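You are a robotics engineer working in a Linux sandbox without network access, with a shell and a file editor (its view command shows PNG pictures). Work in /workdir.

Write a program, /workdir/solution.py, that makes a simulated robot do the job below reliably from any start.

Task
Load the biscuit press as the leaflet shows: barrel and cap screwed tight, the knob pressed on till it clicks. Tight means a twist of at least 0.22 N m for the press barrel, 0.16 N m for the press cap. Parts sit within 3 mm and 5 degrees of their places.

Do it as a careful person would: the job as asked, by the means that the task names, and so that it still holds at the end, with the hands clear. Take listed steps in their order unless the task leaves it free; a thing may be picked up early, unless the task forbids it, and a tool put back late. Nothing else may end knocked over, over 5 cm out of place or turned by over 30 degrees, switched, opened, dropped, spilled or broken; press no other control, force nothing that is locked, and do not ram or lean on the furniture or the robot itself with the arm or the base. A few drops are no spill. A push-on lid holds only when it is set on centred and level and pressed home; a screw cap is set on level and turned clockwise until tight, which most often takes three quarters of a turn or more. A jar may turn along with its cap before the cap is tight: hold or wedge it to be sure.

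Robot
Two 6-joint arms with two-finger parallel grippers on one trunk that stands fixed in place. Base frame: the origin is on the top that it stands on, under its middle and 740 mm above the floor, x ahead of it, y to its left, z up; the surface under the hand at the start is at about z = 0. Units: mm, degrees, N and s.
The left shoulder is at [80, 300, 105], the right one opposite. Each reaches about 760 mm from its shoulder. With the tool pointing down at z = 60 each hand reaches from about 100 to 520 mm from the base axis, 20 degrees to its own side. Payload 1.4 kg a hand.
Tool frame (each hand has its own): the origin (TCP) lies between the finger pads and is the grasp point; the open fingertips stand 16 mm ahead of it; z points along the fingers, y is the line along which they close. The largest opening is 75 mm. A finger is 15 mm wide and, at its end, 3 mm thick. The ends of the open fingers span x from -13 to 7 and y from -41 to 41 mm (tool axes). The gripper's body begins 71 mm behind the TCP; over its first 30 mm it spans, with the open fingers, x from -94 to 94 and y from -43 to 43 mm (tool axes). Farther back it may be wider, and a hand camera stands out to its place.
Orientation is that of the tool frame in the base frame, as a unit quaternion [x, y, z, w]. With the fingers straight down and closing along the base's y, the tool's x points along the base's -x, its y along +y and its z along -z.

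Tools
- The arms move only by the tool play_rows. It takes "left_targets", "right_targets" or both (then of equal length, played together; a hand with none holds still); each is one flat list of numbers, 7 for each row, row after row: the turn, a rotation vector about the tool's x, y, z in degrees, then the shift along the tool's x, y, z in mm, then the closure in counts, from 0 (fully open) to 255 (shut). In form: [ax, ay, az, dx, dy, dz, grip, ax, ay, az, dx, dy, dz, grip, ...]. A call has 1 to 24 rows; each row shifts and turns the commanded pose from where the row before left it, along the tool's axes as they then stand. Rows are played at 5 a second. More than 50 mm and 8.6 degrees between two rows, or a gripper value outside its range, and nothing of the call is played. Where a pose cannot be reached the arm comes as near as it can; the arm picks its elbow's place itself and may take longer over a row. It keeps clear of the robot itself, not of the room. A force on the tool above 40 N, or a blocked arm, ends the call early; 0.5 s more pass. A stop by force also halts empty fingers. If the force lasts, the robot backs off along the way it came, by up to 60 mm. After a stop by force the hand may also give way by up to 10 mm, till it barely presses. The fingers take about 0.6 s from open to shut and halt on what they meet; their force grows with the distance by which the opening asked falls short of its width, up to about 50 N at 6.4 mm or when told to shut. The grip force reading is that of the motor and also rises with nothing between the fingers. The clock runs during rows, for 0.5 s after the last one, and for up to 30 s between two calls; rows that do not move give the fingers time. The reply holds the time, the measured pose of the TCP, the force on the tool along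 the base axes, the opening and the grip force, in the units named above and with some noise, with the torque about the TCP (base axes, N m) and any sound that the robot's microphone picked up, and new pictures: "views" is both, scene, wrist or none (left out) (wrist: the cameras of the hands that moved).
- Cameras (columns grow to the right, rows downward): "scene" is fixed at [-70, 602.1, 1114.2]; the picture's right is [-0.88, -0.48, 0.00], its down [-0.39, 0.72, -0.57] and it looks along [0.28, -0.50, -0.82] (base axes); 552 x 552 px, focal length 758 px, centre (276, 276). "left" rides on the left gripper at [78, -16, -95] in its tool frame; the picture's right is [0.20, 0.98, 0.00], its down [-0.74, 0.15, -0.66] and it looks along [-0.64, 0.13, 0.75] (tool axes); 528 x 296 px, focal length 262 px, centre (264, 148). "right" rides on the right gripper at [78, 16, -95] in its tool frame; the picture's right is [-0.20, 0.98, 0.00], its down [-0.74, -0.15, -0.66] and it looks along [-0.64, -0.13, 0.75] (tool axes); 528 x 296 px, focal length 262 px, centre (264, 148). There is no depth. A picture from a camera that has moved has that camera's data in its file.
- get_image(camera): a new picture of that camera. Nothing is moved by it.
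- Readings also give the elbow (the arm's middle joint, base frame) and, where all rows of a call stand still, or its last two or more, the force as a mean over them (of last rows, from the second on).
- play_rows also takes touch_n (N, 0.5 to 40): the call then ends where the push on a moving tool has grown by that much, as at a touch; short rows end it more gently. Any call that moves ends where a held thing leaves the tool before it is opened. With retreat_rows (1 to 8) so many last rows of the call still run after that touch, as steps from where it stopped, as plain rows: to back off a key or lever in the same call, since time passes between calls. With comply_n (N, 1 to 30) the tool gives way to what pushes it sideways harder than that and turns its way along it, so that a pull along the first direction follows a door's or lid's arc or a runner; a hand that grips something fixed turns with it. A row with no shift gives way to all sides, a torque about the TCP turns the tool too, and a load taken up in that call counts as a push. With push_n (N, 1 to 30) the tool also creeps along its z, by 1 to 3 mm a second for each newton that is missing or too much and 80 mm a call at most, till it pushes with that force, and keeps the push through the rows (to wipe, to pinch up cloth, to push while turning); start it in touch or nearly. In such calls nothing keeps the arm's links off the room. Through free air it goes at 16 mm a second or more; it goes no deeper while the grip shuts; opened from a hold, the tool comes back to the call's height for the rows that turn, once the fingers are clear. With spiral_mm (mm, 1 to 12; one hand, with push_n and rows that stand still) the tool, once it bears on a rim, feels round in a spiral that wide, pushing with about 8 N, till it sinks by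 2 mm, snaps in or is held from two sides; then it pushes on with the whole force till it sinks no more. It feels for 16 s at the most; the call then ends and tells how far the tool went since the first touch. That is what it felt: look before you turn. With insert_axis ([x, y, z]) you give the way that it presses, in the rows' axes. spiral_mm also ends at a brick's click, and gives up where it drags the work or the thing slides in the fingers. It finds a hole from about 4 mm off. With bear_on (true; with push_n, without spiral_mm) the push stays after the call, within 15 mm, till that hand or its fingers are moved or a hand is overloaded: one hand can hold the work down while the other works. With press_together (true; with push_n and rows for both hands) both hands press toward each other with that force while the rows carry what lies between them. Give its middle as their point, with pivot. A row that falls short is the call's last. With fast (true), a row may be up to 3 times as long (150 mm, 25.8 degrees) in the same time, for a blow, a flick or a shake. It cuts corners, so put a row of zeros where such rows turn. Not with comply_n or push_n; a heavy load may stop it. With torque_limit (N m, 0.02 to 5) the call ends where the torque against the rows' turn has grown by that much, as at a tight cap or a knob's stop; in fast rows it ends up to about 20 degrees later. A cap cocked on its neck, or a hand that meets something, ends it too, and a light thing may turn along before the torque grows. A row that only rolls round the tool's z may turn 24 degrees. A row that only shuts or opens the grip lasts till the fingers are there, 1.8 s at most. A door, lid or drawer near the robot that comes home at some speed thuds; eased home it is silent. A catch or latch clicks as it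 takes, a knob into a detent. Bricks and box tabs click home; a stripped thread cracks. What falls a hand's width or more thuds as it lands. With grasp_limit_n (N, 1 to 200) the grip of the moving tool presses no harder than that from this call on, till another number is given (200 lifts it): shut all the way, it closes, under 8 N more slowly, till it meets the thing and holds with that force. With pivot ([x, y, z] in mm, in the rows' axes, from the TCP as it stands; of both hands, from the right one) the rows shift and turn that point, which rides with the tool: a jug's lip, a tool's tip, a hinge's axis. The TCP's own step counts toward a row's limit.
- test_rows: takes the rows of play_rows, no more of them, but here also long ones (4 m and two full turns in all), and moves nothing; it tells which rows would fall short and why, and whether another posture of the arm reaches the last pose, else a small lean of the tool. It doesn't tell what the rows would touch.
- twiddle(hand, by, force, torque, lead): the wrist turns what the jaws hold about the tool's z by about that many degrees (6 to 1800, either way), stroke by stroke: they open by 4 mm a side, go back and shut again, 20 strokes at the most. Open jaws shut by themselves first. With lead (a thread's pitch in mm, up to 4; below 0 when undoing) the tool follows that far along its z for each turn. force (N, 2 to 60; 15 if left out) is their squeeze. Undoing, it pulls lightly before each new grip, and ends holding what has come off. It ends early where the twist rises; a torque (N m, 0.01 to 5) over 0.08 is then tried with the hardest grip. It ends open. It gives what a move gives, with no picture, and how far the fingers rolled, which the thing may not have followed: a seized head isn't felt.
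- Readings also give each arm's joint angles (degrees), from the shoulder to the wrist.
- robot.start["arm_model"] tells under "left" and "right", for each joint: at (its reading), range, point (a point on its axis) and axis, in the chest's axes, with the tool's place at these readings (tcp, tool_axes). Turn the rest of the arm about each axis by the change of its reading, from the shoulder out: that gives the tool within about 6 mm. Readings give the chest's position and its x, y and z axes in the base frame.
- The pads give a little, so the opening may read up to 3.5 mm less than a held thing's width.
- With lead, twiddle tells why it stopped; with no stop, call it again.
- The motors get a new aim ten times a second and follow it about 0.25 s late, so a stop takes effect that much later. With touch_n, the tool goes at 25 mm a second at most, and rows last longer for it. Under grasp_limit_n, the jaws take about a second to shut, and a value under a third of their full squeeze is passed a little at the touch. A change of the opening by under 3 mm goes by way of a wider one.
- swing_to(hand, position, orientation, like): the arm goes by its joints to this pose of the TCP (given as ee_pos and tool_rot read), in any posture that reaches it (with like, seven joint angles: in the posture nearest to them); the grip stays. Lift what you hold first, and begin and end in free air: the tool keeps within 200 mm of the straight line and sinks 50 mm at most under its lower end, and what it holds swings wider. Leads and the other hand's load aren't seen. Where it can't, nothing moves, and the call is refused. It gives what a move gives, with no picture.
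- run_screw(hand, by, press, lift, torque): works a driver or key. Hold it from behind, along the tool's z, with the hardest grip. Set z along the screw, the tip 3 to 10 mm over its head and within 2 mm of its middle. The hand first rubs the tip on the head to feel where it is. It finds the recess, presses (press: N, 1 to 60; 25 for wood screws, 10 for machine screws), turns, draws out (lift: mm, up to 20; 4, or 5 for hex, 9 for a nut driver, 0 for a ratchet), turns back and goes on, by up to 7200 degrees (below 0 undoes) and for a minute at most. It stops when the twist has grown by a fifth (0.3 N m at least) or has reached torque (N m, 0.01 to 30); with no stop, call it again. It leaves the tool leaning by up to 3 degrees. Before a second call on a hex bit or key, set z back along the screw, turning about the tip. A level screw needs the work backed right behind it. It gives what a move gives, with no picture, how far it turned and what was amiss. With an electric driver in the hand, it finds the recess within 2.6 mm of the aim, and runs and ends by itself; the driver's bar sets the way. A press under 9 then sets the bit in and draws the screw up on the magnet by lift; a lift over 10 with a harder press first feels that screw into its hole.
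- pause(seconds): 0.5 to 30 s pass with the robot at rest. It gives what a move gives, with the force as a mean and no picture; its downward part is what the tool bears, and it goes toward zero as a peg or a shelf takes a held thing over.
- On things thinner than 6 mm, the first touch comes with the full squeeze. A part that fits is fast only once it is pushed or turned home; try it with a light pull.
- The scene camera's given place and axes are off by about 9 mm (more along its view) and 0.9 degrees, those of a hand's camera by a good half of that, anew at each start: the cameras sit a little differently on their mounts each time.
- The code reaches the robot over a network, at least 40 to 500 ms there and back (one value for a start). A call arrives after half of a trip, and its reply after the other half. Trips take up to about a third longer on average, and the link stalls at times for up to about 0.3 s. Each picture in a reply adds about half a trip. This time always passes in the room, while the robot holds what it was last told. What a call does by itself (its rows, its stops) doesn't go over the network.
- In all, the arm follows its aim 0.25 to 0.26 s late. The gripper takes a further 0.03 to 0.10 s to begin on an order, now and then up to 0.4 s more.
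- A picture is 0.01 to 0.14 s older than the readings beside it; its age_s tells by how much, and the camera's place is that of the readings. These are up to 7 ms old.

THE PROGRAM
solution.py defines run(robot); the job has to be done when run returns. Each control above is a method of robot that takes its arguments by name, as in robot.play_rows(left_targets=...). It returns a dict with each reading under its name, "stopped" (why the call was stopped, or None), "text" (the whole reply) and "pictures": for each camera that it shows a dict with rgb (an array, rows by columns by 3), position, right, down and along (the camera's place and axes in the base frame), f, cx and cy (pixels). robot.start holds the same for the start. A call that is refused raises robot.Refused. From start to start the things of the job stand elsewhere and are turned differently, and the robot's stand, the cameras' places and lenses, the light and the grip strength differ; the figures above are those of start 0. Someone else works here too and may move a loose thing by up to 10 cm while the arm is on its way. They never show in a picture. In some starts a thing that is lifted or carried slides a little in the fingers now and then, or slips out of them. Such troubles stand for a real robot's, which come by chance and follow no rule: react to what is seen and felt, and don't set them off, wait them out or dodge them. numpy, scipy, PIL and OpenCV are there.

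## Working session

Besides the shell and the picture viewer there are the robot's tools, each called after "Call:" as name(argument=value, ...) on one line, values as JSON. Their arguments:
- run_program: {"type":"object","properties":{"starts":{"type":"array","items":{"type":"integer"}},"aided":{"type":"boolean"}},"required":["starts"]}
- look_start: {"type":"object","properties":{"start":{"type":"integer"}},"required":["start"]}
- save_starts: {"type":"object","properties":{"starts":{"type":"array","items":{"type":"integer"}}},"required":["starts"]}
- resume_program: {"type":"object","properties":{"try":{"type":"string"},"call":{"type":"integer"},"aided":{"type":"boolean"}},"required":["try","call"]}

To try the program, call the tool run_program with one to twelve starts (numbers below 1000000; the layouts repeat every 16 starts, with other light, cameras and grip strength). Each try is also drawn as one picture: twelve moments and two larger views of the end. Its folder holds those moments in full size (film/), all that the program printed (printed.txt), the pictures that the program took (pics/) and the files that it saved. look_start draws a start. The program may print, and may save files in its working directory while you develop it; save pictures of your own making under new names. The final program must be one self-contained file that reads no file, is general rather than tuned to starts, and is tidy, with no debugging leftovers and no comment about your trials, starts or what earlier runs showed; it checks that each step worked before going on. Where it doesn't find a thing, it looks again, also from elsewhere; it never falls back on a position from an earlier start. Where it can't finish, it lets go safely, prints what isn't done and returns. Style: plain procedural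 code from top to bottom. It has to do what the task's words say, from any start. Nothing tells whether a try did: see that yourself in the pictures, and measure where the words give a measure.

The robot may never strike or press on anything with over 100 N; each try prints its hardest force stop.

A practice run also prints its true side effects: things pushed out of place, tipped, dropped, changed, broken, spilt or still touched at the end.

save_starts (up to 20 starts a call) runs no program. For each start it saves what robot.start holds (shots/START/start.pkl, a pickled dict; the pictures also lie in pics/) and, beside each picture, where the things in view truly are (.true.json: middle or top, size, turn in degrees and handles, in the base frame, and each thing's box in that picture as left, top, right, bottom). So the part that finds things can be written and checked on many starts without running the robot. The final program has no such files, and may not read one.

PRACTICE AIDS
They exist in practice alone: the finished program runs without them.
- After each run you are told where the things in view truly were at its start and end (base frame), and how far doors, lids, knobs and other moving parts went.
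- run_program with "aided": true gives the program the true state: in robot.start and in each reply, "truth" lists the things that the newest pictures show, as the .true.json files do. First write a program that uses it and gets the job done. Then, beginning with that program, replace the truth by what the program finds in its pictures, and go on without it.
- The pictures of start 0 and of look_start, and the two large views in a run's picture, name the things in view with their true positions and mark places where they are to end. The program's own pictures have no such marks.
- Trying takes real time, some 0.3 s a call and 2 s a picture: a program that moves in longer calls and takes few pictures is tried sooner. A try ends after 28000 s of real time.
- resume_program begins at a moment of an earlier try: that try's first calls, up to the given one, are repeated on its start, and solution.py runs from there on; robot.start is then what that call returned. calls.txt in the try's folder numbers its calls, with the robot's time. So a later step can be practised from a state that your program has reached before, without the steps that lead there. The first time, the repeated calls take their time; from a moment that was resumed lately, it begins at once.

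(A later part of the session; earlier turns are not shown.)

```bash
cd /workdir; cat src/50_room.py src/55_find.py src/60_survey.py
```

```text
# ------------------------------------------------- keeping clear of things

TRUNK = [(0, 0, 56, 45), (0, 0, 40, 800)]  # upright cylinders of (x, y, radius, height)
WORK_AREA = np.array([[30.0, -560.0], [600.0, 395.0]])
BEYOND_HEIGHT = 120.0  # the hands keep this high over what lies beyond the work area


def hand_balls(hand, width):
    """The hand as balls of (x, y, z, radius) in the tool's frame."""
    balls = []
    for z in (16, 8, 0, -10, -20, -32, -44, -55, -66):
        back, thick = max(-7 - 1.2 * (16 - z), -92), min(2.5 + 0.31 * (16 - z), 24)
        balls += [(x, s * (width / 2 + y), z, 0) for x in np.linspace(7, back, int((7 - back) / 14) + 1)
                  for y in (0, thick) for s in (1, -1)]
    balls += [(x, y, -81, 11) for x in np.linspace(-85, -3, 6) for y in np.linspace(-36, 36, 5)]
    balls += [(x, -SIDE[hand] * x / 5, z, r) for x, z, r in ((20, -115, 14), (40, -112, 12), (60, -108, 12), (86, -103, 21))]
    return np.array(balls + [(-44, 0, z, 36) for z in (-115, -140, -166)], float)


def held_balls(part):
    rims = [circle(r, z, 12) for r, low, high in BULK[part["name"]]
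            for z in np.linspace(low, high, int((high - low) / 16) + 2)]
    points = part["at"] + np.concatenate(rims) @ part["R"].T
    return np.c_[points, np.zeros(len(points))]


def arm_balls(hand, q, balls):
    """Places and radii of the hand's balls and the arm's, for each set of joint readings."""
    error = S["error"][hand]
    p, R, joints = forward(hand, q + joint_errors(hand, q, error))
    shoulder, elbow, wrist = (joints[k][0] for k in (1, 2, 3))
    links = [shoulder + (elbow - shoulder) * k for k in (0.5, 0.75, 1)]
    links += [elbow + (wrist - elbow) * k for k in (0.2, 0.4, 0.6, 0.8, 1)]
    points = np.concatenate([p[:, None] + balls[:, :3] @ R.transpose(0, 2, 1), np.stack(links, 1)], 1)
    points = (points - foot(hand)) @ rot([error[15], error[16], 0]).T + foot(hand) + error[17:20]
    return points, np.r_[balls[:, 3], 42, 42, 55, 60, 50, 45, 42, 45]


def robot_distance(points):
    """How far points are from the robot's trunk and the arms' feet."""
    posts = TRUNK + [(*foot(hand)[:2], 48, 150) for hand in HANDS]
    return np.min([cylinder_distance(points - [x, y, 0], r, 0, h) for x, y, r, h in posts], 0)


def body_balls(hand, width=None, held=None):
    """Balls of the hand and of a part in it, as they are now unless given."""
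    if width is None:
        width, held = max(opening(hand), 75 * (1 - S["grip"][hand] / 255)), S["held"][hand]
    balls = hand_balls(hand, width)
    return balls if held is None else np.r_[balls, held_balls(held)]


def standing(*but):
    """The known things that no hand holds."""
    but += tuple(part["name"] for part in S["held"].values() if part)
    return [part for name, thing in S["things"].items() if name not in but
            for part in members(thing) if part["name"] not in but]


def clearance(hand, q, balls, things, floor=0.0, other=True):
    """For each set of joint readings, how far the arm keeps from the table, the things and the robot."""
    points, radii = arm_balls(hand, np.atleast_2d(q), balls)
    beyond = np.maximum(WORK_AREA[0] - points[..., :2], points[..., :2] - WORK_AREA[1]).max(-1)
    gaps = [points[..., 2] - floor, np.maximum(points[..., 2] - BEYOND_HEIGHT, -beyond),
            robot_distance(points) + np.where(np.arange(len(radii)) < len(balls), -8, 30)]
    gap = (np.min(gaps + [thing_distance(thing, points) for thing in things], 0) - radii).min(1)
    if other:
        theirs, sizes = arm_balls(OTHER[hand], read_joints(OTHER[hand])[None], body_balls(OTHER[hand]))
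        theirs, sizes = np.r_[theirs[0, :-8:4], theirs[0, -12:]], np.r_[sizes[:-8:4], sizes[-12:]]
        apart = cdist(points.reshape(-1, 3), theirs) - sizes
        gap = np.minimum(gap, (apart.min(1).reshape(len(points), -1) - radii).min(1) - 25)
    return gap


def joint_steps(q0, q1, degrees):
    n = int(np.ceil(max(np.abs(q1 - q0).max(), 1e-6) / degrees))
    return q0 + (q1 - q0) * (np.arange(n)[:, None] + 1) / n


def find_way(hand, goal, margin=22.0):
    """Corners, in joint readings, of a way to the goal that keeps clear of everything."""
    start, balls, things = read_joints(hand), body_balls(hand), standing()
    ends = np.array([start, goal])
    end_gaps, end_places = clearance(hand, ends, balls, things), forward(hand, ends)[0]

    def free(q0, q1):
        q = joint_steps(q0, q1, 2.0)
        need = np.minimum(margin, (end_gaps - 1 + 0.25 * cdist(forward(hand, q)[0], end_places)).min(1))
        return all((clearance(hand, q[k::4], balls, things) >= need[k::4]).all() for k in range(min(4, len(q))))

    def length(*way):
        return sum(norm((b - a) * [1.5, 1.5, 1.5, 1, 1, 0.5]) for a, b in zip(way, way[1:]))

    if free(start, goal):
        return [goal]
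    chance = np.random.default_rng(0)
    for spread in (15, 30, 50):
        vias = start + (goal - start) * chance.uniform(0, 1, (160, 1)) + chance.normal(0, spread, (160, 6))
        vias = np.clip(vias, JOINT_LOW + 4, JOINT_HIGH - 4)
        vias = sorted(vias[clearance(hand, vias, balls, things) > margin + 10], key=lambda q: length(start, q, goal))
        firsts, lasts = [], []
        for via in vias[:40]:
            first, last = free(start, via), free(via, goal)
            if first and last:
                return [via, goal]
            firsts, lasts = firsts + [via] * first, lasts + [via] * last
        pairs = sorted(((a, b) for a in firsts for b in lasts), key=lambda pair: length(start, *pair, goal))
        for a, b in pairs[:30]:
            if free(a, b):
                return [a, b, goal]
    return None


def joint_rows(hand, way, degrees=4.5):
    """Rows that lead the arm from where it is through corners in joint readings."""
    poses, q0 = [], read_joints(hand)
    for q1 in way:
        poses += zip(*forward(hand, np.r_[joint_steps(q0, q1, degrees), [q1]])[:2])
        q0 = q1
    return rows_through(hand, poses, 40.0)


def travel(hand, goal):
    """Take the arm through free air to these joint readings."""
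    way = find_way(hand, goal)
    if way is None:
        raise Trouble("the %s arm has no free way" % hand)
    S["lag"][hand] = np.zeros(6)
    reply = play({hand: joint_rows(hand, way)})
    if reply["stopped"] or norm(read_pose(hand)[0] - forward(hand, goal)[0]) > 20:
        raise Trouble("the %s arm was held up on its way" % hand)


# ------------------------------------------------------ finding the things

# Colours against the table's grey, as ranges of hue (degrees), strength and lightness.
COLOURS = {
    "red": ((-35, 10), (0.16, 9), (-9, 9)),
    "brown": ((12, 48), (0.2, 9), (-9, 0.5)),
    "wood": ((50, 95), (0.15, 9), (-9, 9)),
    "cream": ((71, 95), (0.15, 0.65), (0, 9)),
    "gold": ((66, 92), (0.62, 9), (-9, 9)),
    "pale": ((-180, 180), (0, 0.15), (0.3, 9)),
}
COLOUR_OF = {"disc": "gold", "cap": "red", "knob": "red", "cocoa roll": "brown", "plain roll": "cream",
             "ring": "pale", "barrel": "pale", "plunger": "pale"}
# The tilts, in degrees from upright, at which each part can come to rest.
RESTS = {"disc": (0,), "cap": (0, 25, 90, 180), "knob": (0, 60, 90, 180), "cocoa roll": (0, 90),
         "plain roll": (0, 90), "ring": (0, 180), "barrel": (0, 90, 180), "plunger": (0, 99)}
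ROLLS = ("plain roll", "cocoa roll")
STAND_HEIGHT = 12.0  # of the disc's stand on its board
CELL = 4.0
PLAN = np.moveaxis(np.mgrid[0:640:CELL, -600:460:CELL], 0, -1)  # the places (x, y) of a plan's cells
TILES = (PLAN % 48 == 24).all(2)


def tints(view):
    """Each pixel's hue, colour strength and lightness, against the table's grey."""
    if "tints" not in view:
        logs = np.log(cv2.GaussianBlur(view["rgb"].astype(np.float32), (0, 0), 1.2) + 10)
        table = speckle_mask(view)[1] > 0
        if table.sum() > 3000:
            S["grey"][view["hand"]] = np.median(logs[table], 0)
        logs -= S["grey"].get(view["hand"], np.log(80.0))
        warm, yellow = logs[:, :, 0] - logs[:, :, 1], logs[:, :, 1] - logs[:, :, 2]
        light = cv2.erode(logs.mean(2), np.ones((3, 3), np.uint8))
        view["tints"] = np.degrees(np.arctan2(yellow, warm)), np.hypot(warm, yellow), light
    return view["tints"]


def colour_mask(view, colour):
    within = [(low <= value) & (value <= high) for value, (low, high) in zip(tints(view), COLOURS[colour])]
    return np.all(within, 0).astype(np.float32)


def colour_plan(views, colour, heights):
    """For each cell of the plan, the share of the views that see a colour there at the given height."""
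    points = np.dstack([PLAN, heights + 0 * PLAN[:, :, 0]])
    total, weight = 0.0, 0.15
    for view in views:
        pixels = project(view, points)
        near = np.clip((620 - np.linalg.norm(points - view["c"], axis=2)) / 250, 0, 1) * in_sight(view, pixels)
        total, weight = total + near * sample(colour_mask(view, colour), pixels), weight + near
    return (total / weight).astype(np.float32)


def ground(places):
    """The height of the table or board under these places."""
    heights = np.zeros(np.shape(places)[:-1])
    for name in BOARDS:
        if name in S["things"]:
            points = np.concatenate([np.asarray(places)[..., :2], heights[..., None] * 0 + 10], -1)
            heights = np.where(thing_distance(S["things"][name], points) < 0, HEIGHT[name], heights)
    return heights


def best_rectangle(plan, size, yaws, far_side=True):
    """The place and yaw at which a rectangle of this size stands out most from its border."""
    x, y = np.mgrid[-60:61, -60:61] * CELL
    best = (-1.0, None, None)
    for yaw in yaws:
        c, s, _ = level(yaw)
        along, beside = x * c + y * s, y * c - x * s
        out = np.maximum(np.abs(along) - size[0] / 2, np.abs(beside) - size[1] / 2)
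        border = (out > 0) & (out < 20) & (far_side | (along < 0))
        score = cv2.filter2D(plan, -1, (out <= 0) / (out <= 0).sum() - border / border.sum(),
                             borderType=cv2.BORDER_CONSTANT)
        _, top, _, (j, i) = cv2.minMaxLoc(score)
        if top > best[0]:
            best = (top, PLAN[i, j], yaw)
    return best[1:]


def find_boards(views):
    plan = colour_plan(views, "wood", HEIGHT[BOARDS[0]])
    for name in BOARDS:
        place, yaw = best_rectangle(plan, SLABS[name], range(-90, 90, 5))
        boards = [search_thing(new_thing(name, [*place, 0], rot([0, 0, yaw + turn])), views, [], level_shifts(12, 3))
                  for turn in (-3, 0, 3)]
        board = fit_thing(max(boards, key=lambda t: t["fit"]), views, [], [10, 10, 0.01, 0.01, 0.01, 4])
        if board["fit"] > 0.25:
            S["things"][name] = board
            plan[thing_distance(board, np.dstack([PLAN, 0 * plan])) < 12] = 0


def find_leaflet(views):
    length, width, thickness = SLABS["leaflet"]
    place, yaw = best_rectangle(colour_plan(views, "pale", 0.0), (40, width), range(-20, 21, 2), far_side=False)
    R = rot([0, 0, yaw]) @ rot([0, -60, 0])
    leaflet = new_thing("leaflet", np.r_[place, 0] - 20 * level(yaw) + R @ [length / 2, 0, -thickness], R)
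    leaflet = search_thing(leaflet, views, [], level_shifts(24, 3))
    leaflet = fit_thing(leaflet, views, [], [10, 10, 0.01, 0.01, 0.01, 3])
    if leaflet["fit"] > 0.25:
        S["things"]["leaflet"] = leaflet


def resting(name, place, tilt=0.0, heading=0.0):
    """A part with its middle over a place, tilted and let down onto the table or board."""
    part = new_thing(name, np.zeros(3), rot([0, 0, heading]) @ rot([0, tilt, 0]))
    part = shifted(part, np.r_[place[:2], 0] - middle(part))
    points = corner_points(part)
    under = ground(points) if 0 < tilt < 45 else ground(middle(part))
    return shifted(part, UP * (under - points[:, 2]).max())


def stances(name, place):
    """The ways in which a part can rest at a place, the upright one first."""
    headings = range(0, 180 if name in ROLLS else 360, 15 if HEIGHT[name] > 50 else 30)
    parts = [resting(name, place, tilt, heading) for tilt in RESTS[name] for heading in (headings if tilt % 180 else [0])]
    return parts + [shifted(parts[0], STAND_HEIGHT * UP)] * (name == "disc")


def views_of(place, views, most=5):
    shown = [v for v in views if in_sight(v, project(v, place), 8) and norm(v["c"] - place) < 520]
    return sorted(shown, key=lambda v: norm(v["c"] - place))[:most]


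def open_cells(name):
    """The plan's cells where a part could stand."""
    points = np.dstack([PLAN, ground(PLAN) + 10])
    free = robot_distance(points) > 10
    for other in standing(name, *BOARDS):
        free &= thing_distance(other, points) > 8
    if "leaflet" in S["things"]:
        local = (points - S["things"]["leaflet"]["at"]) @ S["things"]["leaflet"]["R"]
        free &= (local[:, :, 2] > HEIGHT["leaflet"] + 8) | (np.abs(local[:, :, 1]) > 300)
    return free


def likely_places(name, views, most):
    """Places where the views show a patch of a part's colour."""
    heights = ground(PLAN) + min(HEIGHT[name] / 2, 22)
    plan = colour_plan(views, COLOUR_OF[name], heights) * open_cells(name)
    wide = cv2.morphologyEx((cv2.blur(plan, (5, 5)) > 0.5).astype(np.uint8), cv2.MORPH_OPEN, np.ones((41, 9), np.uint8))
    plan = cv2.GaussianBlur(plan * (1 - cv2.dilate(wide, np.ones((7, 7), np.uint8))), (0, 0), RADIUS[name] / 2 / CELL)
    peaks = np.argwhere((plan == cv2.dilate(plan, np.ones((9, 9), np.uint8))) & (plan > 0.12))
    return [np.r_[PLAN[i, j], heights[i, j]] for i, j in sorted(peaks, key=lambda ij: -plan[tuple(ij)])[:most]]


def colour_overlap(part, views):
    """How well a part's shape covers the patch of its colour in the views, from 0 to 1."""
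    rims = [part["at"] + circle(r, z, 24) @ part["R"].T for r, z in SECTIONS[part["name"]]]
    both, either = 0.0, 1.0
    for view in views:
        shape = np.zeros(view["rgb"].shape[:2], np.uint8)
        for a, b in zip(rims, rims[1:]):
            paint_hull(shape, view, np.r_[a, b])
        reach = int(1500 / norm(view["c"] - middle(part)))
        near = (cv2.dilate(shape, np.ones((2 * reach + 1,) * 2, np.uint8)) > 0) & ~finger_mask(view)
        coloured = colour_mask(view, COLOUR_OF[part["name"]])[near] > 0
        both, either = both + (coloured & (shape[near] > 0)).sum(), either + (coloured | (shape[near] > 0)).sum()
    return both / either


def refine(part, views):
    """A resting part fitted closely, with its fit judged by its edges and its colour."""
    name, tilt = part["name"], angle(axis_of(part), UP)
    views, heading = views_of(middle(part), views), rot([0, 0, bearing_of(axis_of(part))])
    leaning = 10 < tilt < 45
    spread = [8, 8, 4 if leaning else 0.3, 0.2, 6 if leaning else 0.2, 15 if 10 < tilt < 170 else 0.1]
    part = fit_thing(part, views, standing(name), spread, heading)
    if COLOUR_OF[name] == "red":
        part["fit"] *= 0.2 + colour_overlap(part, views)
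    elif name not in ("ring", "barrel"):
        part["fit"] *= min(1.0, 0.3 + colour_overlap(part, views))
    return part


def best_fits(guesses, views, reach, most=6):
    """The best of these guesses, each searched within a reach and then fitted closely."""
    shifts = level_shifts(reach, 3)
    parts = [search_thing(part, views_of(middle(part), views, 4), standing(part["name"]), shifts) for part in guesses]
    parts = [refine(part, views) for part in sorted(parts, key=lambda part: -part["fit"])[:most]]
    return sorted(parts, key=lambda part: -part["fit"])


def find_part(name, views):
    """Search the whole table for a part."""
    colourless = COLOUR_OF[name] == "pale"
    guesses = [part for place in likely_places(name, views, 5 if colourless else 3) for part in stances(name, place)]
    if colourless:
        guesses += [resting(name, place) for place in PLAN[open_cells(name) & TILES]]
    return best_fits(guesses, views, 36 if colourless else 15, 8)


# -------------------------------------------------------------- the survey

# Joint angles, alike for both arms, from which the hand cameras look down on the whole table.
SURVEY = np.array([(25, -18, 103, 76, 92, 58), (27, -24, 119, 57, 54, 102), (-9, -31, 119, 72, 55, 105),
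                   (-13, 2, 90, 82, 61, 111), (-33, -21, 110, 79, 72, 59), (-2, -27, 114, 81, 117, -111),
                   (40, -12, 104, 77, 128, -106), (75, -25, 113, 80, 124, -101)], float)
PARKED = np.array([-15.0, -32.0, 98.0, 74.0, 90.0, 0.0])


def rise_from_start():
    """Both hands go straight up, clear of whatever stands between the fingers, and shut."""
    rows = {}
    for hand in HANDS:
        x, y, z = tool(hand)[0]
        poses = [([x, y, max(z, 140)], facing(0, 3)), ([x - 5, y, 180], facing(0, 13)), ([x - 20, y, 225], facing(0, 28))]
        rows[hand] = rows_through(hand, [aim_for(hand, np.array(p), R) for p, R in poses], 25.0)
    play(rows)
    S["grip"] = dict.fromkeys(HANDS, counts(0))
    play({hand: still(hand) for hand in HANDS})


def survey_views():
    """Pictures of the whole table, from the hands that are free."""
    hands, views = [hand for hand in HANDS if not S["held"][hand]], []
    for hand in HANDS if "map" in S else ():
        park(hand)
    S["grip"].update(dict.fromkeys(hands, counts(0)))
    for k in range(len(SURVEY)):
        goals = {hand: SURVEY[k if hand == "left" else -1 - k] for hand in hands}
        if "map" in S:
            for hand in hands:
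                if find_way(hand, goals[hand]):
                    travel(hand, goals[hand])
        else:
            play({hand: joint_rows(hand, [goals[hand]]) for hand in hands})
        views += [look(hand) for hand in hands]
    play({hand: joint_rows(hand, [PARKED]) for hand in hands})
    return views
```

```bash
cd /workdir; cat src/65_plan.py src/70_look.py src/75_handle.py
```

```text
# --------------------------------------------------------- planning a grasp

ORDER = ("ring", "disc", "barrel", "plain roll", "cocoa roll", "plunger", "cap", "knob")
# How a part is gripped: its width there, the force, and points on its axis as (height, how far ahead of the TCP).
GRIPS = {
    "ring": (60, 35, ((23, 8), (25, 11))),
    "disc": (50, 20, ((1, 12), (1, 15))),
    "barrel": (52, 35, ((95, 4), (78, 4))),
    "plain roll": (42, 12, ((23, 8), (24, 11))),
    "cocoa roll": (42, 12, ((23, 8), (24, 11))),
    "plunger": (12, 35, ((90, 6), (78, 6), (80, 11))),
    "cap": (60, 35, ((12, 8), (12, 11))),
    "knob": (38, 35, ((17, 8), (15, 11), (19, 11))),
}
# Heights of a part's foot over the table: where it enters the press, where it is let go, and its place.
SEATS = {
    "disc": (34, 34, 16),
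    "barrel": (30, 24, 18),
    "plain roll": (128, 119, 18),
    "cocoa roll": (128, 119, 48),
    "plunger": (128, 78, 78),
    "cap": (183, 118, 112),
    "knob": (183, 169, 169),
}
HOVER = 16.0  # over the entry, for a last look
BACK = 45.0  # from a grasp, along the fingers
LEANS = range(-140, 141, 10)
SPINS = np.array([rot([0, 0, bearing]) for bearing in range(0, 360, 15)])


def jaw_gap(name):
    return min(GRIPS[name][0] + 22.0, 75.0)


def with_axis(part, axis):
    """The part turned about its middle to this axis, with its y level."""
    R = rot([0, 0, bearing_of(axis)]) @ rot([0, angle(axis, UP), 0])
    return dict(part, R=R, at=middle(part) - HEIGHT[part["name"]] / 2 * R[:, 2])


def grasps(name):
    """The ways to hold a part, each as the part in the tool's frame, with a cost."""
    return [dict(new_thing(name, depth * UP - height * R[:, 2], R), cost=max(depth - GRIPS[name][2][0][1], 0) / 2)
            for height, depth in GRIPS[name][2] for R in (facing(0, lean).T for lean in LEANS)]


def tool_poses(held, part):
    """The tool's poses, all round the part's axis, at which the held part lies where the given one does."""
    R = with_axis(part, axis_of(part))["R"] @ SPINS @ with_axis(held, axis_of(held))["R"].T
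    return part["at"] - R @ held["at"], R


def pose_costs(hand, held, part):
    """What it costs to take up or set down a held part here, for each of tool_poses.

    The hand rises with the part as far as its "lift" says, and backs off without it.
    """
    name, (p, R) = part["name"], tool_poses(held, part)
    lift = part.get("lift", 35) * UP
    places = [p, p - BACK * R[:, :, 2], p + lift / 2, p + lift]
    q = joints_for(hand, np.array(places), np.array([R] * 4))
    room, gap = joint_room(q).min(0), np.full(len(p), -99.0)
    fit = (room > 5) & (np.abs(R[:, 2, 1]) < 0.3)
    if fit.any():
        balls = hand_balls(hand, jaw_gap(name))
        gaps = clearance(hand, q[:, fit].reshape(-1, 6), balls, standing(name), other=False).reshape(4, -1)
        gap[fit] = np.minimum(gaps.min(0), (thing_distance(held, balls[:, :3]) - balls[:, 3]).min())
    lean = np.degrees(np.arccos(np.clip(-R[:, 2, 2], -1, 1)))
    cost = (lean / 35) ** 2 + np.maximum(20 - room, 0) / 8 + np.maximum(8 - gap, 0) / 3 + 10 * np.abs(R[:, 2, 1])
    cost += 2 * np.maximum(R[:, 2, 0], 0) + (np.nan_to_num(q[0, :, 5]) / 110) ** 2 + part.get("cost", 0)
    return np.where(gap > (-0.8 if name == "disc" else 1.0), cost, np.inf)


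def moves_to(part, goals):
    """For each goal that one grasp can take a part to, the cheapest way; the best first."""
    ends, takes, moves = [dict(part, cost=0)], [], []
    if part["name"] in ROLLS and angle(axis_of(part), UP) > 45:
        ends.append(with_axis(ends[0], -axis_of(part)))
    for hand, held, end in product(HANDS, grasps(part["name"]), ends):
        costs, (p, R) = pose_costs(hand, held, end) + held["cost"], tool_poses(held, end)
        k = np.argmin(costs)
        takes.append({"cost": costs[k], "hand": hand, "held": held, "part": end, "p": p[k], "R": R[k]})
    for goal in goals:
        best = {"cost": np.inf}
        for take in sorted(takes, key=by_cost):
            if take["cost"] < best["cost"]:
                cost = take["cost"] + pose_costs(take["hand"], take["held"], goal).min()
                best = min(best, dict(take, cost=cost, goal=goal), key=by_cost)
        moves += [best] * bool(best["cost"] < np.inf)
    return sorted(moves, key=by_cost)


def by_cost(option):
    return option["cost"]


def seat(name, stage):
    """A part at the press: 0 entering, 1 being let go, 2 in its place."""
    at = [*S["things"]["ring"]["at"][:2], SEATS[name][stage]]
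    return dict(new_thing(name, at), lift=SEATS[name][0] + HOVER - at[2], in_press=True)


def table_goals(name, tilts, most):
    """Ways to set a part down on the bare table, far from everything; for the ring, in good reach of both arms."""
    places = PLAN[25:100:2, 65:236:2].reshape(-1, 2)
    gaps = [thing_distance(thing, np.c_[places, np.full(len(places), z)]) + 30 * (thing["name"] in BOARDS)
            for thing in standing(name) for z in (10, 150)]
    room = np.min(gaps + [robot_distance(np.c_[places, np.full(len(places), 10)]) - 30], 0)
    near, far = np.sort([np.linalg.norm(places - foot(hand)[:2], axis=1) for hand in HANDS], 0)
    cost = np.maximum(125 - room, 0) ** 2 / 900 + np.maximum(np.abs(near - 275) - 15, 0) / (15 if name == "ring" else 40)
    cost += np.maximum(far - 385, 0) / (30 if name == "ring" else 400)
    spots = []
    for k in np.argsort(cost):
        if len(spots) < most and room[k] > 70 and all(norm(places[k] - places[j]) > 60 for j in spots):
            spots.append(k)
    return [dict(resting(name, places[k], tilt, heading), cost=cost[k])
            for k in spots for tilt in tilts for heading in (range(0, 360, 45) if tilt % 180 else [0])]


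def next_move(part):
    """The move that brings a part to its place, or else nearer to standing upright within good reach."""
    name, tilt = part["name"], angle(axis_of(part), UP)
    moves = moves_to(part, table_goals(name, [0], 4) if name == "ring" else [seat(name, 1)])
    if not moves or moves[0]["cost"] > 9 and name != "ring":
        upright = moves_to(part, table_goals(name, [0], 5))
        moves += [dict(move, cost=move["cost"] + 6) for move in upright[:1]]
    if not moves and tilt > 110:
        for move in moves_to(part, table_goals(name, [95], 4))[:8]:
            onward = moves_to(move["goal"], table_goals(name, [0], 2) if name == "ring" else [seat(name, 1)])
            moves.append(dict(move, cost=move["cost"] + (onward[0]["cost"] if onward else 20)))
    if not moves:
        moves = moves_to(part, table_goals(name, [tilt], 3))
    if not moves:
        raise Trouble("there is no way to grasp the %s" % name)
    return min(moves, key=by_cost)


# ------------------------------------------------------------- close looks

GAZES = np.array([facing(bearing, lean) for bearing in range(0, 360, 15) for lean in (-15, 0, 15, 30)] * 3)
RANGES = np.repeat([180.0, 230.0, 290.0], len(GAZES) // 3)
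FOUND = 0.3  # the fit at which a part is taken as found
STILL_THERE = 0.15  # the fit at which it is taken to be where it was


def viewpoints(hand, place, name, earlier):
    """Joint readings from which a hand's camera sees a place, and what each costs."""
    mount_c, mount_R = mount(hand, S["error"][hand])
    gaze = GAZES @ mount_R[:, 2]
    q = joints_for(hand, place - RANGES[:, None] * gaze - GAZES @ mount_c, GAZES)
    cost = RANGES / 60 + ((np.degrees(np.arccos(-gaze[:, 2])) - 45) / 20) ** 2
    cost += np.nan_to_num(np.linalg.norm(q - read_joints(hand), axis=1)) / 100
    for view in earlier:
        turn = np.radians(bearing_of(place - view["c"])) - np.arctan2(gaze[:, 1], gaze[:, 0])
        cost += 5 * np.cos(turn) ** 2 + np.cos(turn)
    line = place - gaze[:, None] * np.arange(25, 180, 10)[:, None]
    for thing in standing(name, *BOARDS):
        cost += np.clip(20 - thing_distance(thing, line).min(1), 0, 20) / 4
    busy = S["held"][OTHER[hand]] is not None
    if busy:
        points, radii = arm_balls(OTHER[hand], read_joints(OTHER[hand])[None], body_balls(OTHER[hand], 40))
        apart = (cdist(line[:, 3:].reshape(-1, 3), points[0]) - radii).reshape(len(line), -1).min(1)
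        cost += np.clip(25 - apart, 0, 25) / 5
    fit = joint_room(q) > 8
    if fit.any():
        fit[fit] = clearance(hand, q[fit], hand_balls(hand, 75), standing(), other=busy) > 25
    return q[fit], cost[fit]


def look_at(place, name, hands, earlier=()):
    """A picture of a place from close by, from another side than the earlier ones."""
    options = [(cost + 3 * hands.index(hand), hand, q) for hand in hands
               for q, cost in zip(*viewpoints(hand, place, name, earlier))]
    if not options:
        raise Trouble("no camera gets near the %s" % name)
    _, hand, q = min(options, key=lambda option: option[0])
    if not S["held"][OTHER[hand]]:
        park(OTHER[hand])
    S["grip"][hand] = counts(75)
    travel(hand, q)
    return look(hand)


def look_around(place, name):
    """Two close pictures of a place from different sides."""
    hands = sorted((hand for hand in HANDS if not S["held"][hand]), key=lambda hand: norm(place - foot(hand)))
    first = look_at(place, name, hands)
    return [first, look_at(place, name, sorted(hands, key=lambda hand: hand != first["hand"]), [first])]


def park(hand):
    if norm(read_joints(hand) - PARKED) > 10:
        travel(hand, PARKED)


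def locate(name):
    """Look closely at a part where it was last seen; if it is not there, search nearby and then everywhere."""
    places, seen = [middle(S["things"].pop(name))] if name in S["things"] else [], []
    for search in ("known place", "nearby", "whole table", "whole table"):
        if search == "whole table":
            seen = seen + survey_views()
        if search != "known place" and seen:
            places = distinct(find_part(name, seen))
        for place in places[:3]:
            views = look_around(place, name)
            part = best_fits(stances(name, place), views, 18)[0]
            if part["fit"] > FOUND:
                S["things"][name] = part
                return part
            seen += views
    raise Trouble("the %s is nowhere to be seen" % name)


def distinct(parts):
    places = []
    for part in parts:
        if part["fit"] > STILL_THERE and all(norm(middle(part) - place) > 30 for place in places):
            places.append(middle(part))
    return places


def see_again(part, views):
    """A resting part fitted to new views of its place."""
    part = refine(search_thing(part, views, standing(part["name"]), level_shifts(3, 1)), views)
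    if part["fit"] < STILL_THERE:
        raise Trouble("the %s is not where it was" % part["name"])
    return part


def see_held(hand, views):
    """Measure how the held part lies between the fingers, where it may have slid or turned."""
    p, R = tool(hand)
    held, others = S["held"][hand], standing()
    guesses = [search_thing(placed(held, p, R @ rot([0, turn, 0])), views, others,
                            level_shifts(9, 1.5)[:, [0, 2, 1]] @ R.T) for turn in range(-24, 25, 4)]
    spread = [3, 0.4, 3, 0.5, 6, 0.5]
    same, slid = (fit_thing(part, views, others, spread, R, (3, 2, 2, 1.5, 1.2))
                  for part in (placed(held, p, R), max(guesses, key=lambda part: part["fit"])))
    part = slid if slid["fit"] > same["fit"] + 0.04 else same
    S["held"][hand] = in_frame(part, p, R)
    for view in views:
        view["held"] = [part]


def see_press(views):
    """Measure anew where the press stands, and the plunger in it."""
    ring = S["things"]["ring"] = see_again(S["things"]["ring"], views)
    if "plunger" in S["press"] and "cap" not in S["press"]:
        plunger = fit_thing(placed(S["press"]["plunger"], ring["at"], ring["R"]), views, standing("plunger"),
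                            [1, 1, 0.5, 0.5, 0.5, 0.1], widths=(3, 2, 1.5, 1.2))
        S["press"]["plunger"] = in_frame(plunger, ring["at"], ring["R"])


def seated_error(name, height, views):
    """How far a part at the press is from this height and from upright, as a share of what is allowed."""
    expected = new_thing(name, [*S["things"]["ring"]["at"][:2], height])
    others = standing(name)
    part = search_thing(expected, views, others, np.arange(-8, 8.1)[:, None] * UP)
    part = fit_thing(part, views, others, [1.5, 1.5, 3, 2, 2, 0.1], widths=(3, 2, 1.5, 1.2))
    if part["fit"] < STILL_THERE:
        return np.inf
    return max(abs(part["at"][2] - height) / 2.5, angle(axis_of(part), UP) / 4)


# ------------------------------------------------- taking up and setting down

def take(move_plan):
    """Grasp a part, looking at it on the way in, and lift it."""
    hand, part, p, R = (move_plan[key] for key in ("hand", "part", "p", "R"))
    name = part["name"]
    width, force, _ = GRIPS[name]
    park(OTHER[hand])
    S["grip"][hand] = counts(jaw_gap(name))
    travel(hand, joints_for(hand, p - BACK * R[:, 2], R))
    for back in (20, 0):
        seen = see_again(part, [look(hand)])
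        p, part = p + middle(seen) - middle(part), seen
        if move(hand, p - back * R[:, 2], R, 8)["stopped"] or norm(tool(hand)[0] - p) > back + 5:
            raise Trouble("the fingers met something on the way to the %s" % name)
    settle(hand, p, R, 0.9, 4)
    part = see_again(part, [look(hand)])
    if name == "disc" and move_plan["held"]["cost"]:
        move(hand, p, R, push=2.5)
    set_jaws(hand, 0, grasp_limit_n=force)
    if abs(opening(hand) - width + 1) > 3.5:
        raise Trouble("the fingers did not close on the %s" % name)
    held = in_frame(part, *tool(hand))
    S["held"][hand] = shifted(held, -middle(held) * [0, 1, 0])
    move(hand, p + 35 * UP, R, 12)
    see_held(hand, [look(hand)])


def pose_for(hand, goal, R, height):
    """The tool's pose, turned least from R, that holds its part like the goal, with its foot at this height."""
    held = S["held"][hand]
    R = turn_onto(R @ axis_of(held), axis_of(goal)) @ R
    return np.r_[goal["at"][:2], height] - R @ held["at"], R


def bring(hand, goal):
    """Carry the held part over its goal; the tool's orientation there."""
    costs = pose_costs(hand, S["held"][hand], goal)
    if costs.min() == np.inf:
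        raise Trouble("the %s cannot be put down as it is held" % goal["name"])
    R = tool_poses(S["held"][hand], goal)[1][np.argmin(costs)]
    park(OTHER[hand])
    travel(hand, joints_for(hand, *pose_for(hand, goal, R, goal["at"][2] + goal.get("lift", 25))))
    return R


def let_go(hand):
    """Open the fingers where they are, without a push, and back off."""
    p, R = tool(hand)
    name, S["held"][hand] = S["held"][hand]["name"], None
    move(hand, p, R)
    set_jaws(hand, jaw_gap(name))
    move(hand, p - BACK * R[:, 2], R, 12)


def set_down(hand, goal):
    R = bring(hand, goal)
    see_held(hand, [look(hand)])
    for height in (8, 1, -2):
        move(hand, *pose_for(hand, goal, R, goal["at"][2] + height), 6)
    S["things"][goal["name"]] = {key: goal[key] for key in ("name", "at", "R")}
    let_go(hand)


# -------------------------------------------------------- building the press

def lower(hand, goal, R, height):
    """Lower the held part to a height; if it bears on a rim, feel round for the way in."""
    p, R = pose_for(hand, goal, R, height)
    move(hand, p, R, 4)
    for radius, start in product((2.0, 3.5, 5.0), (0, 180)):
        short = tool(hand)[0][2] - p[2]
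        if short < 3.5:
            return
        poses = [aim_for(hand, p + (short - 3.5) * UP + radius * level(start + turn), R) for turn in range(0, 181, 20)]
        play({hand: rows_through(hand, poses + [aim_for(hand, p + (short - 4) * UP + radius * level(start + 180), R)], 4)})
        if tool(hand)[0][2] - p[2] < short - 2:
            move(hand, p, R, 4)
    if tool(hand)[0][2] - p[2] > 3.5:
        raise Trouble("the %s does not go in" % goal["name"])


def line_up(hand, name, R, height, on_rod=False):
    """Hold the part at a height over the press's mouth, or its rod, as both cameras see them."""
    for _ in range(2):
        views = [look(camera) for camera in HANDS]
        see_held(hand, views)
        see_press(views)
        goal = seat(name, 1)
        if on_rod:
            ring = S["things"]["ring"]
            goal["at"] = on_axis(placed(S["press"]["plunger"], ring["at"], ring["R"]), HEIGHT["plunger"])
        p, R = pose_for(hand, goal, R, height)
        far = norm((p - tool(hand)[0])[:2])
        move(hand, p, R, 6)
        settle(hand, p, R)
        if far < 2.5:
            break
    return goal, R


def press_home(hand, goal, R):
    """Press the knob onto the rod, harder and harder, till it clicks."""
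    p, R = pose_for(hand, goal, R, SEATS["knob"][0] - 5)
    reply = move(hand, p, R, 3)
    for push in (4, 8, 12, 16, 20, 25, 30, 35):
        if "click" in reply["text"]:
            return
        p[2] = tool(hand)[0][2]
        reply = move(hand, p, R, 3, push)
    if "click" not in reply["text"]:
        raise Trouble("the knob does not click")


def insert(hand, name):
    """Put the held part into or onto the press, while the other hand's camera watches."""
    entry, release, _ = SEATS[name]
    R = bring(hand, seat(name, 1))
    look_at(np.r_[seat(name, 0)["at"][:2], min(entry, 150)], "ring", [OTHER[hand]], [look(hand)])
    goal, R = line_up(hand, name, R, entry + 4, name in ("cap", "knob"))
    if name == "knob":
        press_home(hand, goal, R)
    elif name == "cap":
        lower(hand, goal, R, entry - 26)
        lower(hand, goal, R, SEATS["plunger"][0] + 10)
        goal, R = line_up(hand, name, R, SEATS["plunger"][0] + 5)
        lower(hand, goal, R, release)
    else:
        lower(hand, goal, R, max(entry - 9, release))
        lower(hand, goal, R, release)
    S["things"].pop(name)
    S["press"][name] = new_thing(name, SEATS[name][1 if name in TIGHT else 2] * UP)
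    let_go(hand)


def is_seated(name, stage, views=()):
    """Whether a part sits at the press as it should, by the given views or else by two new ones."""
    for fresh in (False, True):
        if fresh:
            views = look_around(seat(name, stage)["at"] + 10 * UP, "ring")
        if views:
            see_press(views)
            if seated_error(name, SEATS[name][stage], views) < 1:
                return True
    return False
```

```bash
cd /workdir; cat src/80_screw.py src/90_run.py; cat dev/trace.py dev/build.py; ls runs | tail -5
```

```text
# ----------------------------------------------------------------- screwing

# The twist (N m) at which turning ends, well over what is asked, and the push (N) that keeps the ring from turning along.
TIGHT = {"barrel": (0.33, 27.0), "cap": (0.26, 23.0)}
RUN_IN = 540.0  # degrees that are turned with a light push


def stroke_range(name):
    """The hand, its lean and the bearings, first and last, through which it can turn a part of the press."""
    height, depth = GRIPS[name][2][0]
    best = (0,)
    for hand, lean in product(HANDS, (0, 10, 20, 30)):
        bearings = bearing_of(S["things"]["ring"]["at"] - foot(hand)) + np.arange(100, -101, -4)
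        R = np.array([facing(bearing, lean) for bearing in bearings])
        fit = np.ones(len(R), bool)
        for stage in (1, 2):
            q = joints_for(hand, on_axis(seat(name, stage), height) - depth * R[:, :, 2], R)
            fit &= joint_room(q) > 8
            if fit.any():
                fit[fit] = clearance(hand, q[fit], hand_balls(hand, 75), standing(name), other=False) > 3
        for run in np.split(np.arange(len(R)), np.flatnonzero(~fit)):
            run = run[fit[run]]
            if len(run) > 8 and len(run) - lean > best[0] - 40:
                best = (len(run) - lean + 40, hand, lean, bearings[run[0]], bearings[run[-1]])
    if len(best) == 1:
        raise Trouble("no hand can turn the %s where the press stands" % name)
    return best[1:]


def turn_pose(name, grip_point, lean, bearing):
    R = facing(bearing, lean)
    return grip_point - GRIPS[name][2][0][1] * R[:, 2], R


def swing(hand, name, grip_point, lean, start, end, push=0.0, pace=7.5, **options):
    """Turn the hand about the press's axis; the bearing that it gets to, and whether a twist stopped it."""
    bearings = np.linspace(start, end, int(abs(end - start) / pace) + 2)
    poses = [aim_for(hand, *turn_pose(name, grip_point, lean, bearing), push) for bearing in bearings]
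    play({hand: rows_through(hand, poses[:1], 5)})
    reply = play({hand: rows_through(hand, poses[1:], 40)}, **options)
    R, mean = tool(hand)[1], (start + end) / 2
    reached = mean + (bearing_of(np.cross(R[:, 1], UP)) - mean + 180) % 360 - 180
    return reached, "torque" in (reply["stopped"] or "")


def tighten(name):
    """Screw a part down stroke by stroke, pushing the press onto the table so that its ring stays put."""
    twist, push = TIGHT[name]
    hand, lean, first, last = stroke_range(name)
    grip_point, bearing = on_axis(seat(name, 1), GRIPS[name][2][0][0]), (first + last) / 2
    grip_point[2] += S["press"][name]["at"][2] - SEATS[name][1]
    park(OTHER[hand])
    S["grip"][hand] = counts(75)
    travel(hand, joints_for(hand, *turn_pose(name, grip_point + 38 * UP, lean + 10, bearing)))
    see_press([look(hand)])
    grip_point[:2] = S["things"]["ring"]["at"][:2]
    move(hand, *turn_pose(name, grip_point, lean, bearing), 8)
    turned, stops = 0.0, 0
    while stops < 2:
        if turned > 1500:
            raise Trouble("the %s does not get tight" % name)
        swing(hand, name, grip_point, lean, bearing, first)
        settle(hand, *turn_pose(name, grip_point, lean, first), 0.8)
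        set_jaws(hand, 0, grasp_limit_n=200)
        if abs(opening(hand) - GRIPS[name][0] + 1) > 3.5:
            raise Trouble("the fingers did not close on the %s" % name)
        bearing, stopped = first, True
        while stopped and stops < 2 and bearing > last + 15:
            start, hard = bearing, turned > RUN_IN or stops > 0
            bearing, stopped = swing(hand, name, grip_point, lean, start, last, push if hard else 9.0, torque_limit=twist)
            turned += start - bearing
            stops = stops * (start - bearing < 15) + 1 if stopped else 0
        if stops == 2:
            bearing, _ = swing(hand, name, grip_point, lean, bearing, bearing - 12, push, 3.0)
        move(hand, *turn_pose(name, grip_point, lean, bearing), 5)
        set_jaws(hand, 75)
        grip_point[2] = SEATS[name][1] - min(turned / 120, 6) + GRIPS[name][2][0][0]
    S["press"][name] = new_thing(name, SEATS[name][2] * UP)
    swing(hand, name, grip_point, lean, bearing, (first + last) / 2)
    move(hand, *turn_pose(name, grip_point + 38 * UP, lean + 10, (first + last) / 2), 12)
    if not is_seated(name, 2):
        raise Trouble("the %s is tight but not down" % name)


# ------------------------------------------------------------ the whole job

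def survey():
    """Calibrate the arms on a first look over the table, and find all things."""
    rise_from_start()
    views = survey_views()
    calibrate(views)
    find_boards(views)
    find_leaflet(views)
    for name in COLOUR_OF:
        parts = find_part(name, views)
        if parts and parts[0]["fit"] > 0.25:
            S["things"][name] = parts[0]


def holder(name):
    return next((hand for hand, part in S["held"].items() if part and part["name"] == name), None)


def put_in_place(name):
    """Bring a part to its place, by way of the table if it has to be grasped anew."""
    for _ in range(4):
        hand = holder(name)
        if hand is None:
            move_plan = next_move(locate(name))
            hand, goal = move_plan["hand"], move_plan["goal"]
            take(move_plan)
        else:
            goal = goal_for_held(hand)
        if goal.get("in_press"):
            insert(hand, name)
            if is_seated(name, 1 if name in TIGHT else 2, [look(camera) for camera in HANDS]):
                return
            S["things"][name] = seat(name, 1)
            del S["press"][name]
            raise Trouble("the %s does not sit right" % name)
        set_down(hand, goal)
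        if name == "ring" and angle(axis_of(locate(name)), UP) < 5:
            return
    raise Trouble("the %s does not get to its place" % name)


def goal_for_held(hand):
    """Where a part that is already in the hand can go: its place if possible, else the table."""
    held = S["held"][hand]
    goals = table_goals(held["name"], [0], 4) + [dict(goal, cost=10) for goal in table_goals(held["name"], [90], 3)]
    if held["name"] != "ring" and S["mishaps"] % 3:
        locate("ring")
        goals.append(dict(seat(held["name"], 1), cost=-20))
    return min(goals, key=lambda goal: pose_costs(hand, held, goal).min())


def back_off():
    """After a mishap, take the hands out of touch with everything."""
    for hand in HANDS:
        p, R = tool(hand)
        if S["held"][hand] is None and S["grip"][hand] == 255 and opening(hand) > 3:
            move(hand, p, R)
            set_jaws(hand, min(opening(hand) + 20, 75))
        if clearance(hand, read_joints(hand), body_balls(hand), standing(), other=False)[0] < 15:
            way = UP if S["held"][hand] else -R[:, 2]
            for far in (45, 25, 10):
                if joint_room(joints_for(hand, p + far * way, R)) > 0:
                    move(hand, p + far * way, R, 10)
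                    break


def keep_trying(step, name):
    for S["mishaps"] in range(7):
        try:
            if S["mishaps"]:
                back_off()
            return step(name)
        except Trouble as trouble:
            print("Trying again, for", trouble)
    raise Trouble("the %s could not be fitted" % name)


def run(robot):
    begin(robot)
    done = []
    try:
        survey()
        for name in ORDER:
            keep_trying(put_in_place, name)
            if name in TIGHT:
                keep_trying(tighten, name)
            done.append(name)
        print("The press is loaded.")
    except Trouble as trouble:
        print("Given up, for %s. Not done: %s." % (trouble, ", ".join(ORDER[len(done):])))
        back_off()
    for hand in HANDS:
        park(hand)
# ---- development tracing: wraps the program's functions, logs to dev.txt
import functools,traceback
def desc(t): return f"{t['name']} {t['at'].round(1)} tilt {angle(axis_of(t),UP):.1f}@{bearing_of(axis_of(t)):.0f} fit {t.get('fit',0):.2f}"
def _wrap(name,before=None,after=None):
    f=globals()[name]
    def g(*a,**k):
        if before: before(*a,**k)
        r=f(*a,**k)
        if after: after(r,*a,**k)
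        return r
    globals()[name]=g
def _seen(v,hand):
    S['nv']=S.get('nv',-1)+1;v['i']=S['nv'];keep(v)
def _ids(V): return [f"{v['i']}{v['hand'][0]}"+('!' if v.get('located',99)<20 else '') for v in V]
def _called(r,name,**k):
    ex=[l for l in r.get('text','').split('\n') if l.strip() and not l.startswith(('left_','right_','chest','time_s','left joints','right joints'))]
    if ex: log('   robot:',' / '.join(ex)[:200])
def _held(hand): 
    h=S['held'][hand];return f"held {h['at'].round(1)} lean {np.degrees(np.arctan2(-axis_of(h)[0],-axis_of(h)[2])):.1f} y{np.degrees(axis_of(h)[1]):.1f} fit {h.get('fit',0):.2f}"
def _st(hand):
    o=f"F {np.array(S['read'][hand+'_wrist_force'])} Tz {S['read'][hand+'_ft_torque'][2]} w {opening(hand)}"
    if S['held'][hand] and 'ring' in S['things']: o+=f" foot {(placed(S['held'][hand],*tool(hand))['at']-S['things']['ring']['at']*[1,1,0]).round(1)}"
    return o
def _save(tag):
    pickle.dump({k:v for k,v in S.items() if k not in('robot',)},open(f"S_{S['robot'].n}.pkl",'wb'));log('=====',tag,f"t={S['read']['time_s']:.0f} real={time.time()-T0:.0f}")
T0=time.time()
_wrap('look',after=_seen)
_wrap('call',after=_called)
_wrap('survey',after=lambda r:[log(' ',desc(t)) for t in S['things'].values()])
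_wrap('best_fits',after=lambda r,g,V,*a:'map' in S and len(V)!=16 and r and log('  best_fits',_ids(V)[:4],desc(r[0]),'| next',[(round(angle(axis_of(c),UP)),round(c['fit'],2)) for c in r[1:] if angle(axis_of(c),axis_of(r[0]))>18 or norm(middle(c)-middle(r[0]))>10][:2]))
_wrap('next_move',after=lambda m,part:log('  move',m['hand'],f"cost {m['cost']:.1f} lean {np.degrees(np.arctan2(-axis_of(m['held'])[0],-axis_of(m['held'])[2])):.0f} world {angle(m['R'][:,2],-UP):.0f}",'to','press' if m['goal'].get('in_press') else desc(m['goal'])))
_wrap('see_again',after=lambda r,part,V:log('   again',_ids(V),r['name'],f"fit {r['fit']:.2f} d",(middle(r)-middle(part)).round(1)))
_wrap('see_held',after=lambda r,hand,V:log('   in hand',_ids(V),_held(hand)))
_wrap('lower',after=lambda r,hand,g,R,h:log('   lowered',h,_st(hand)))
_wrap('line_up',after=lambda r,hand,*a:log('   lined up',_st(hand),'goal',(r[0]['at']-S['things']['ring']['at']).round(1)))
_wrap('press_home',after=lambda r,hand,*a:log('   pressed',_st(hand)))
_wrap('seated_error',after=lambda r,name,h,V:log('   seated',_ids(V),name,f'{r:.2f}',desc(S['last_fit']),'ring',S['things']['ring']['at'].round(1)))
_wrap('fit_thing',after=lambda r,*a,**k:S.update(last_fit=r))
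_wrap('swing',after=lambda r,hand,name,g,lean,a,b,push=0,*x,**k:push and log(f'   swing {hand} lean {lean} push {push} turned {a-r[0]:.0f} of {a-b:.0f} stop {r[1]} z {tool(hand)[0][2]:.1f}',_st(hand)))
_wrap('put_in_place',before=lambda name:_save('put '+name))
_wrap('tighten',before=lambda name:_save('tighten '+name))
_Trouble=Trouble
class Trouble(_Trouble):
    def __init__(s,m): super().__init__(m);log('TROUBLE',m,'<',' '.join(f.name for f in traceback.extract_stack()[-2:3:-1] if f.name!='g'),'fit %.2f'%S.get('last_fit',{}).get('fit',0))
_run=run
def run(robot):
    _run(Rec(robot));log('END',f"t={S['read']['time_s']:.0f} real={time.time()-T0:.0f}")
def resume(robot,path):
    S.clear();S.update(pickle.load(open(path,'rb')));S['robot']=Rec(robot);S['read'].update({k:v for k,v in robot.start.items() if k!='pictures'});S['nv']=-1
"""build.py [experiment.py] : join src/*.py (+ an experiment that redefines run) into solution.py; always also dev/lib.py"""
import sys,glob
code=''.join(open(f).read() for f in sorted(glob.glob('/workdir/src/*.py')))
open('/workdir/dev/lib.py','w').write(code)
if len(sys.argv)>1 and sys.argv[1]=='lib': sys.exit()
if len(sys.argv)>1:
    code+='\n\n'+open('/workdir/dev/devhead.py').read()+''.join('\n'+open(a).read() for a in sys.argv[1:])
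open('/workdir/solution.py','w').write(code)
015_start49
016_start33
017_start33
018_start33
019_start33
```

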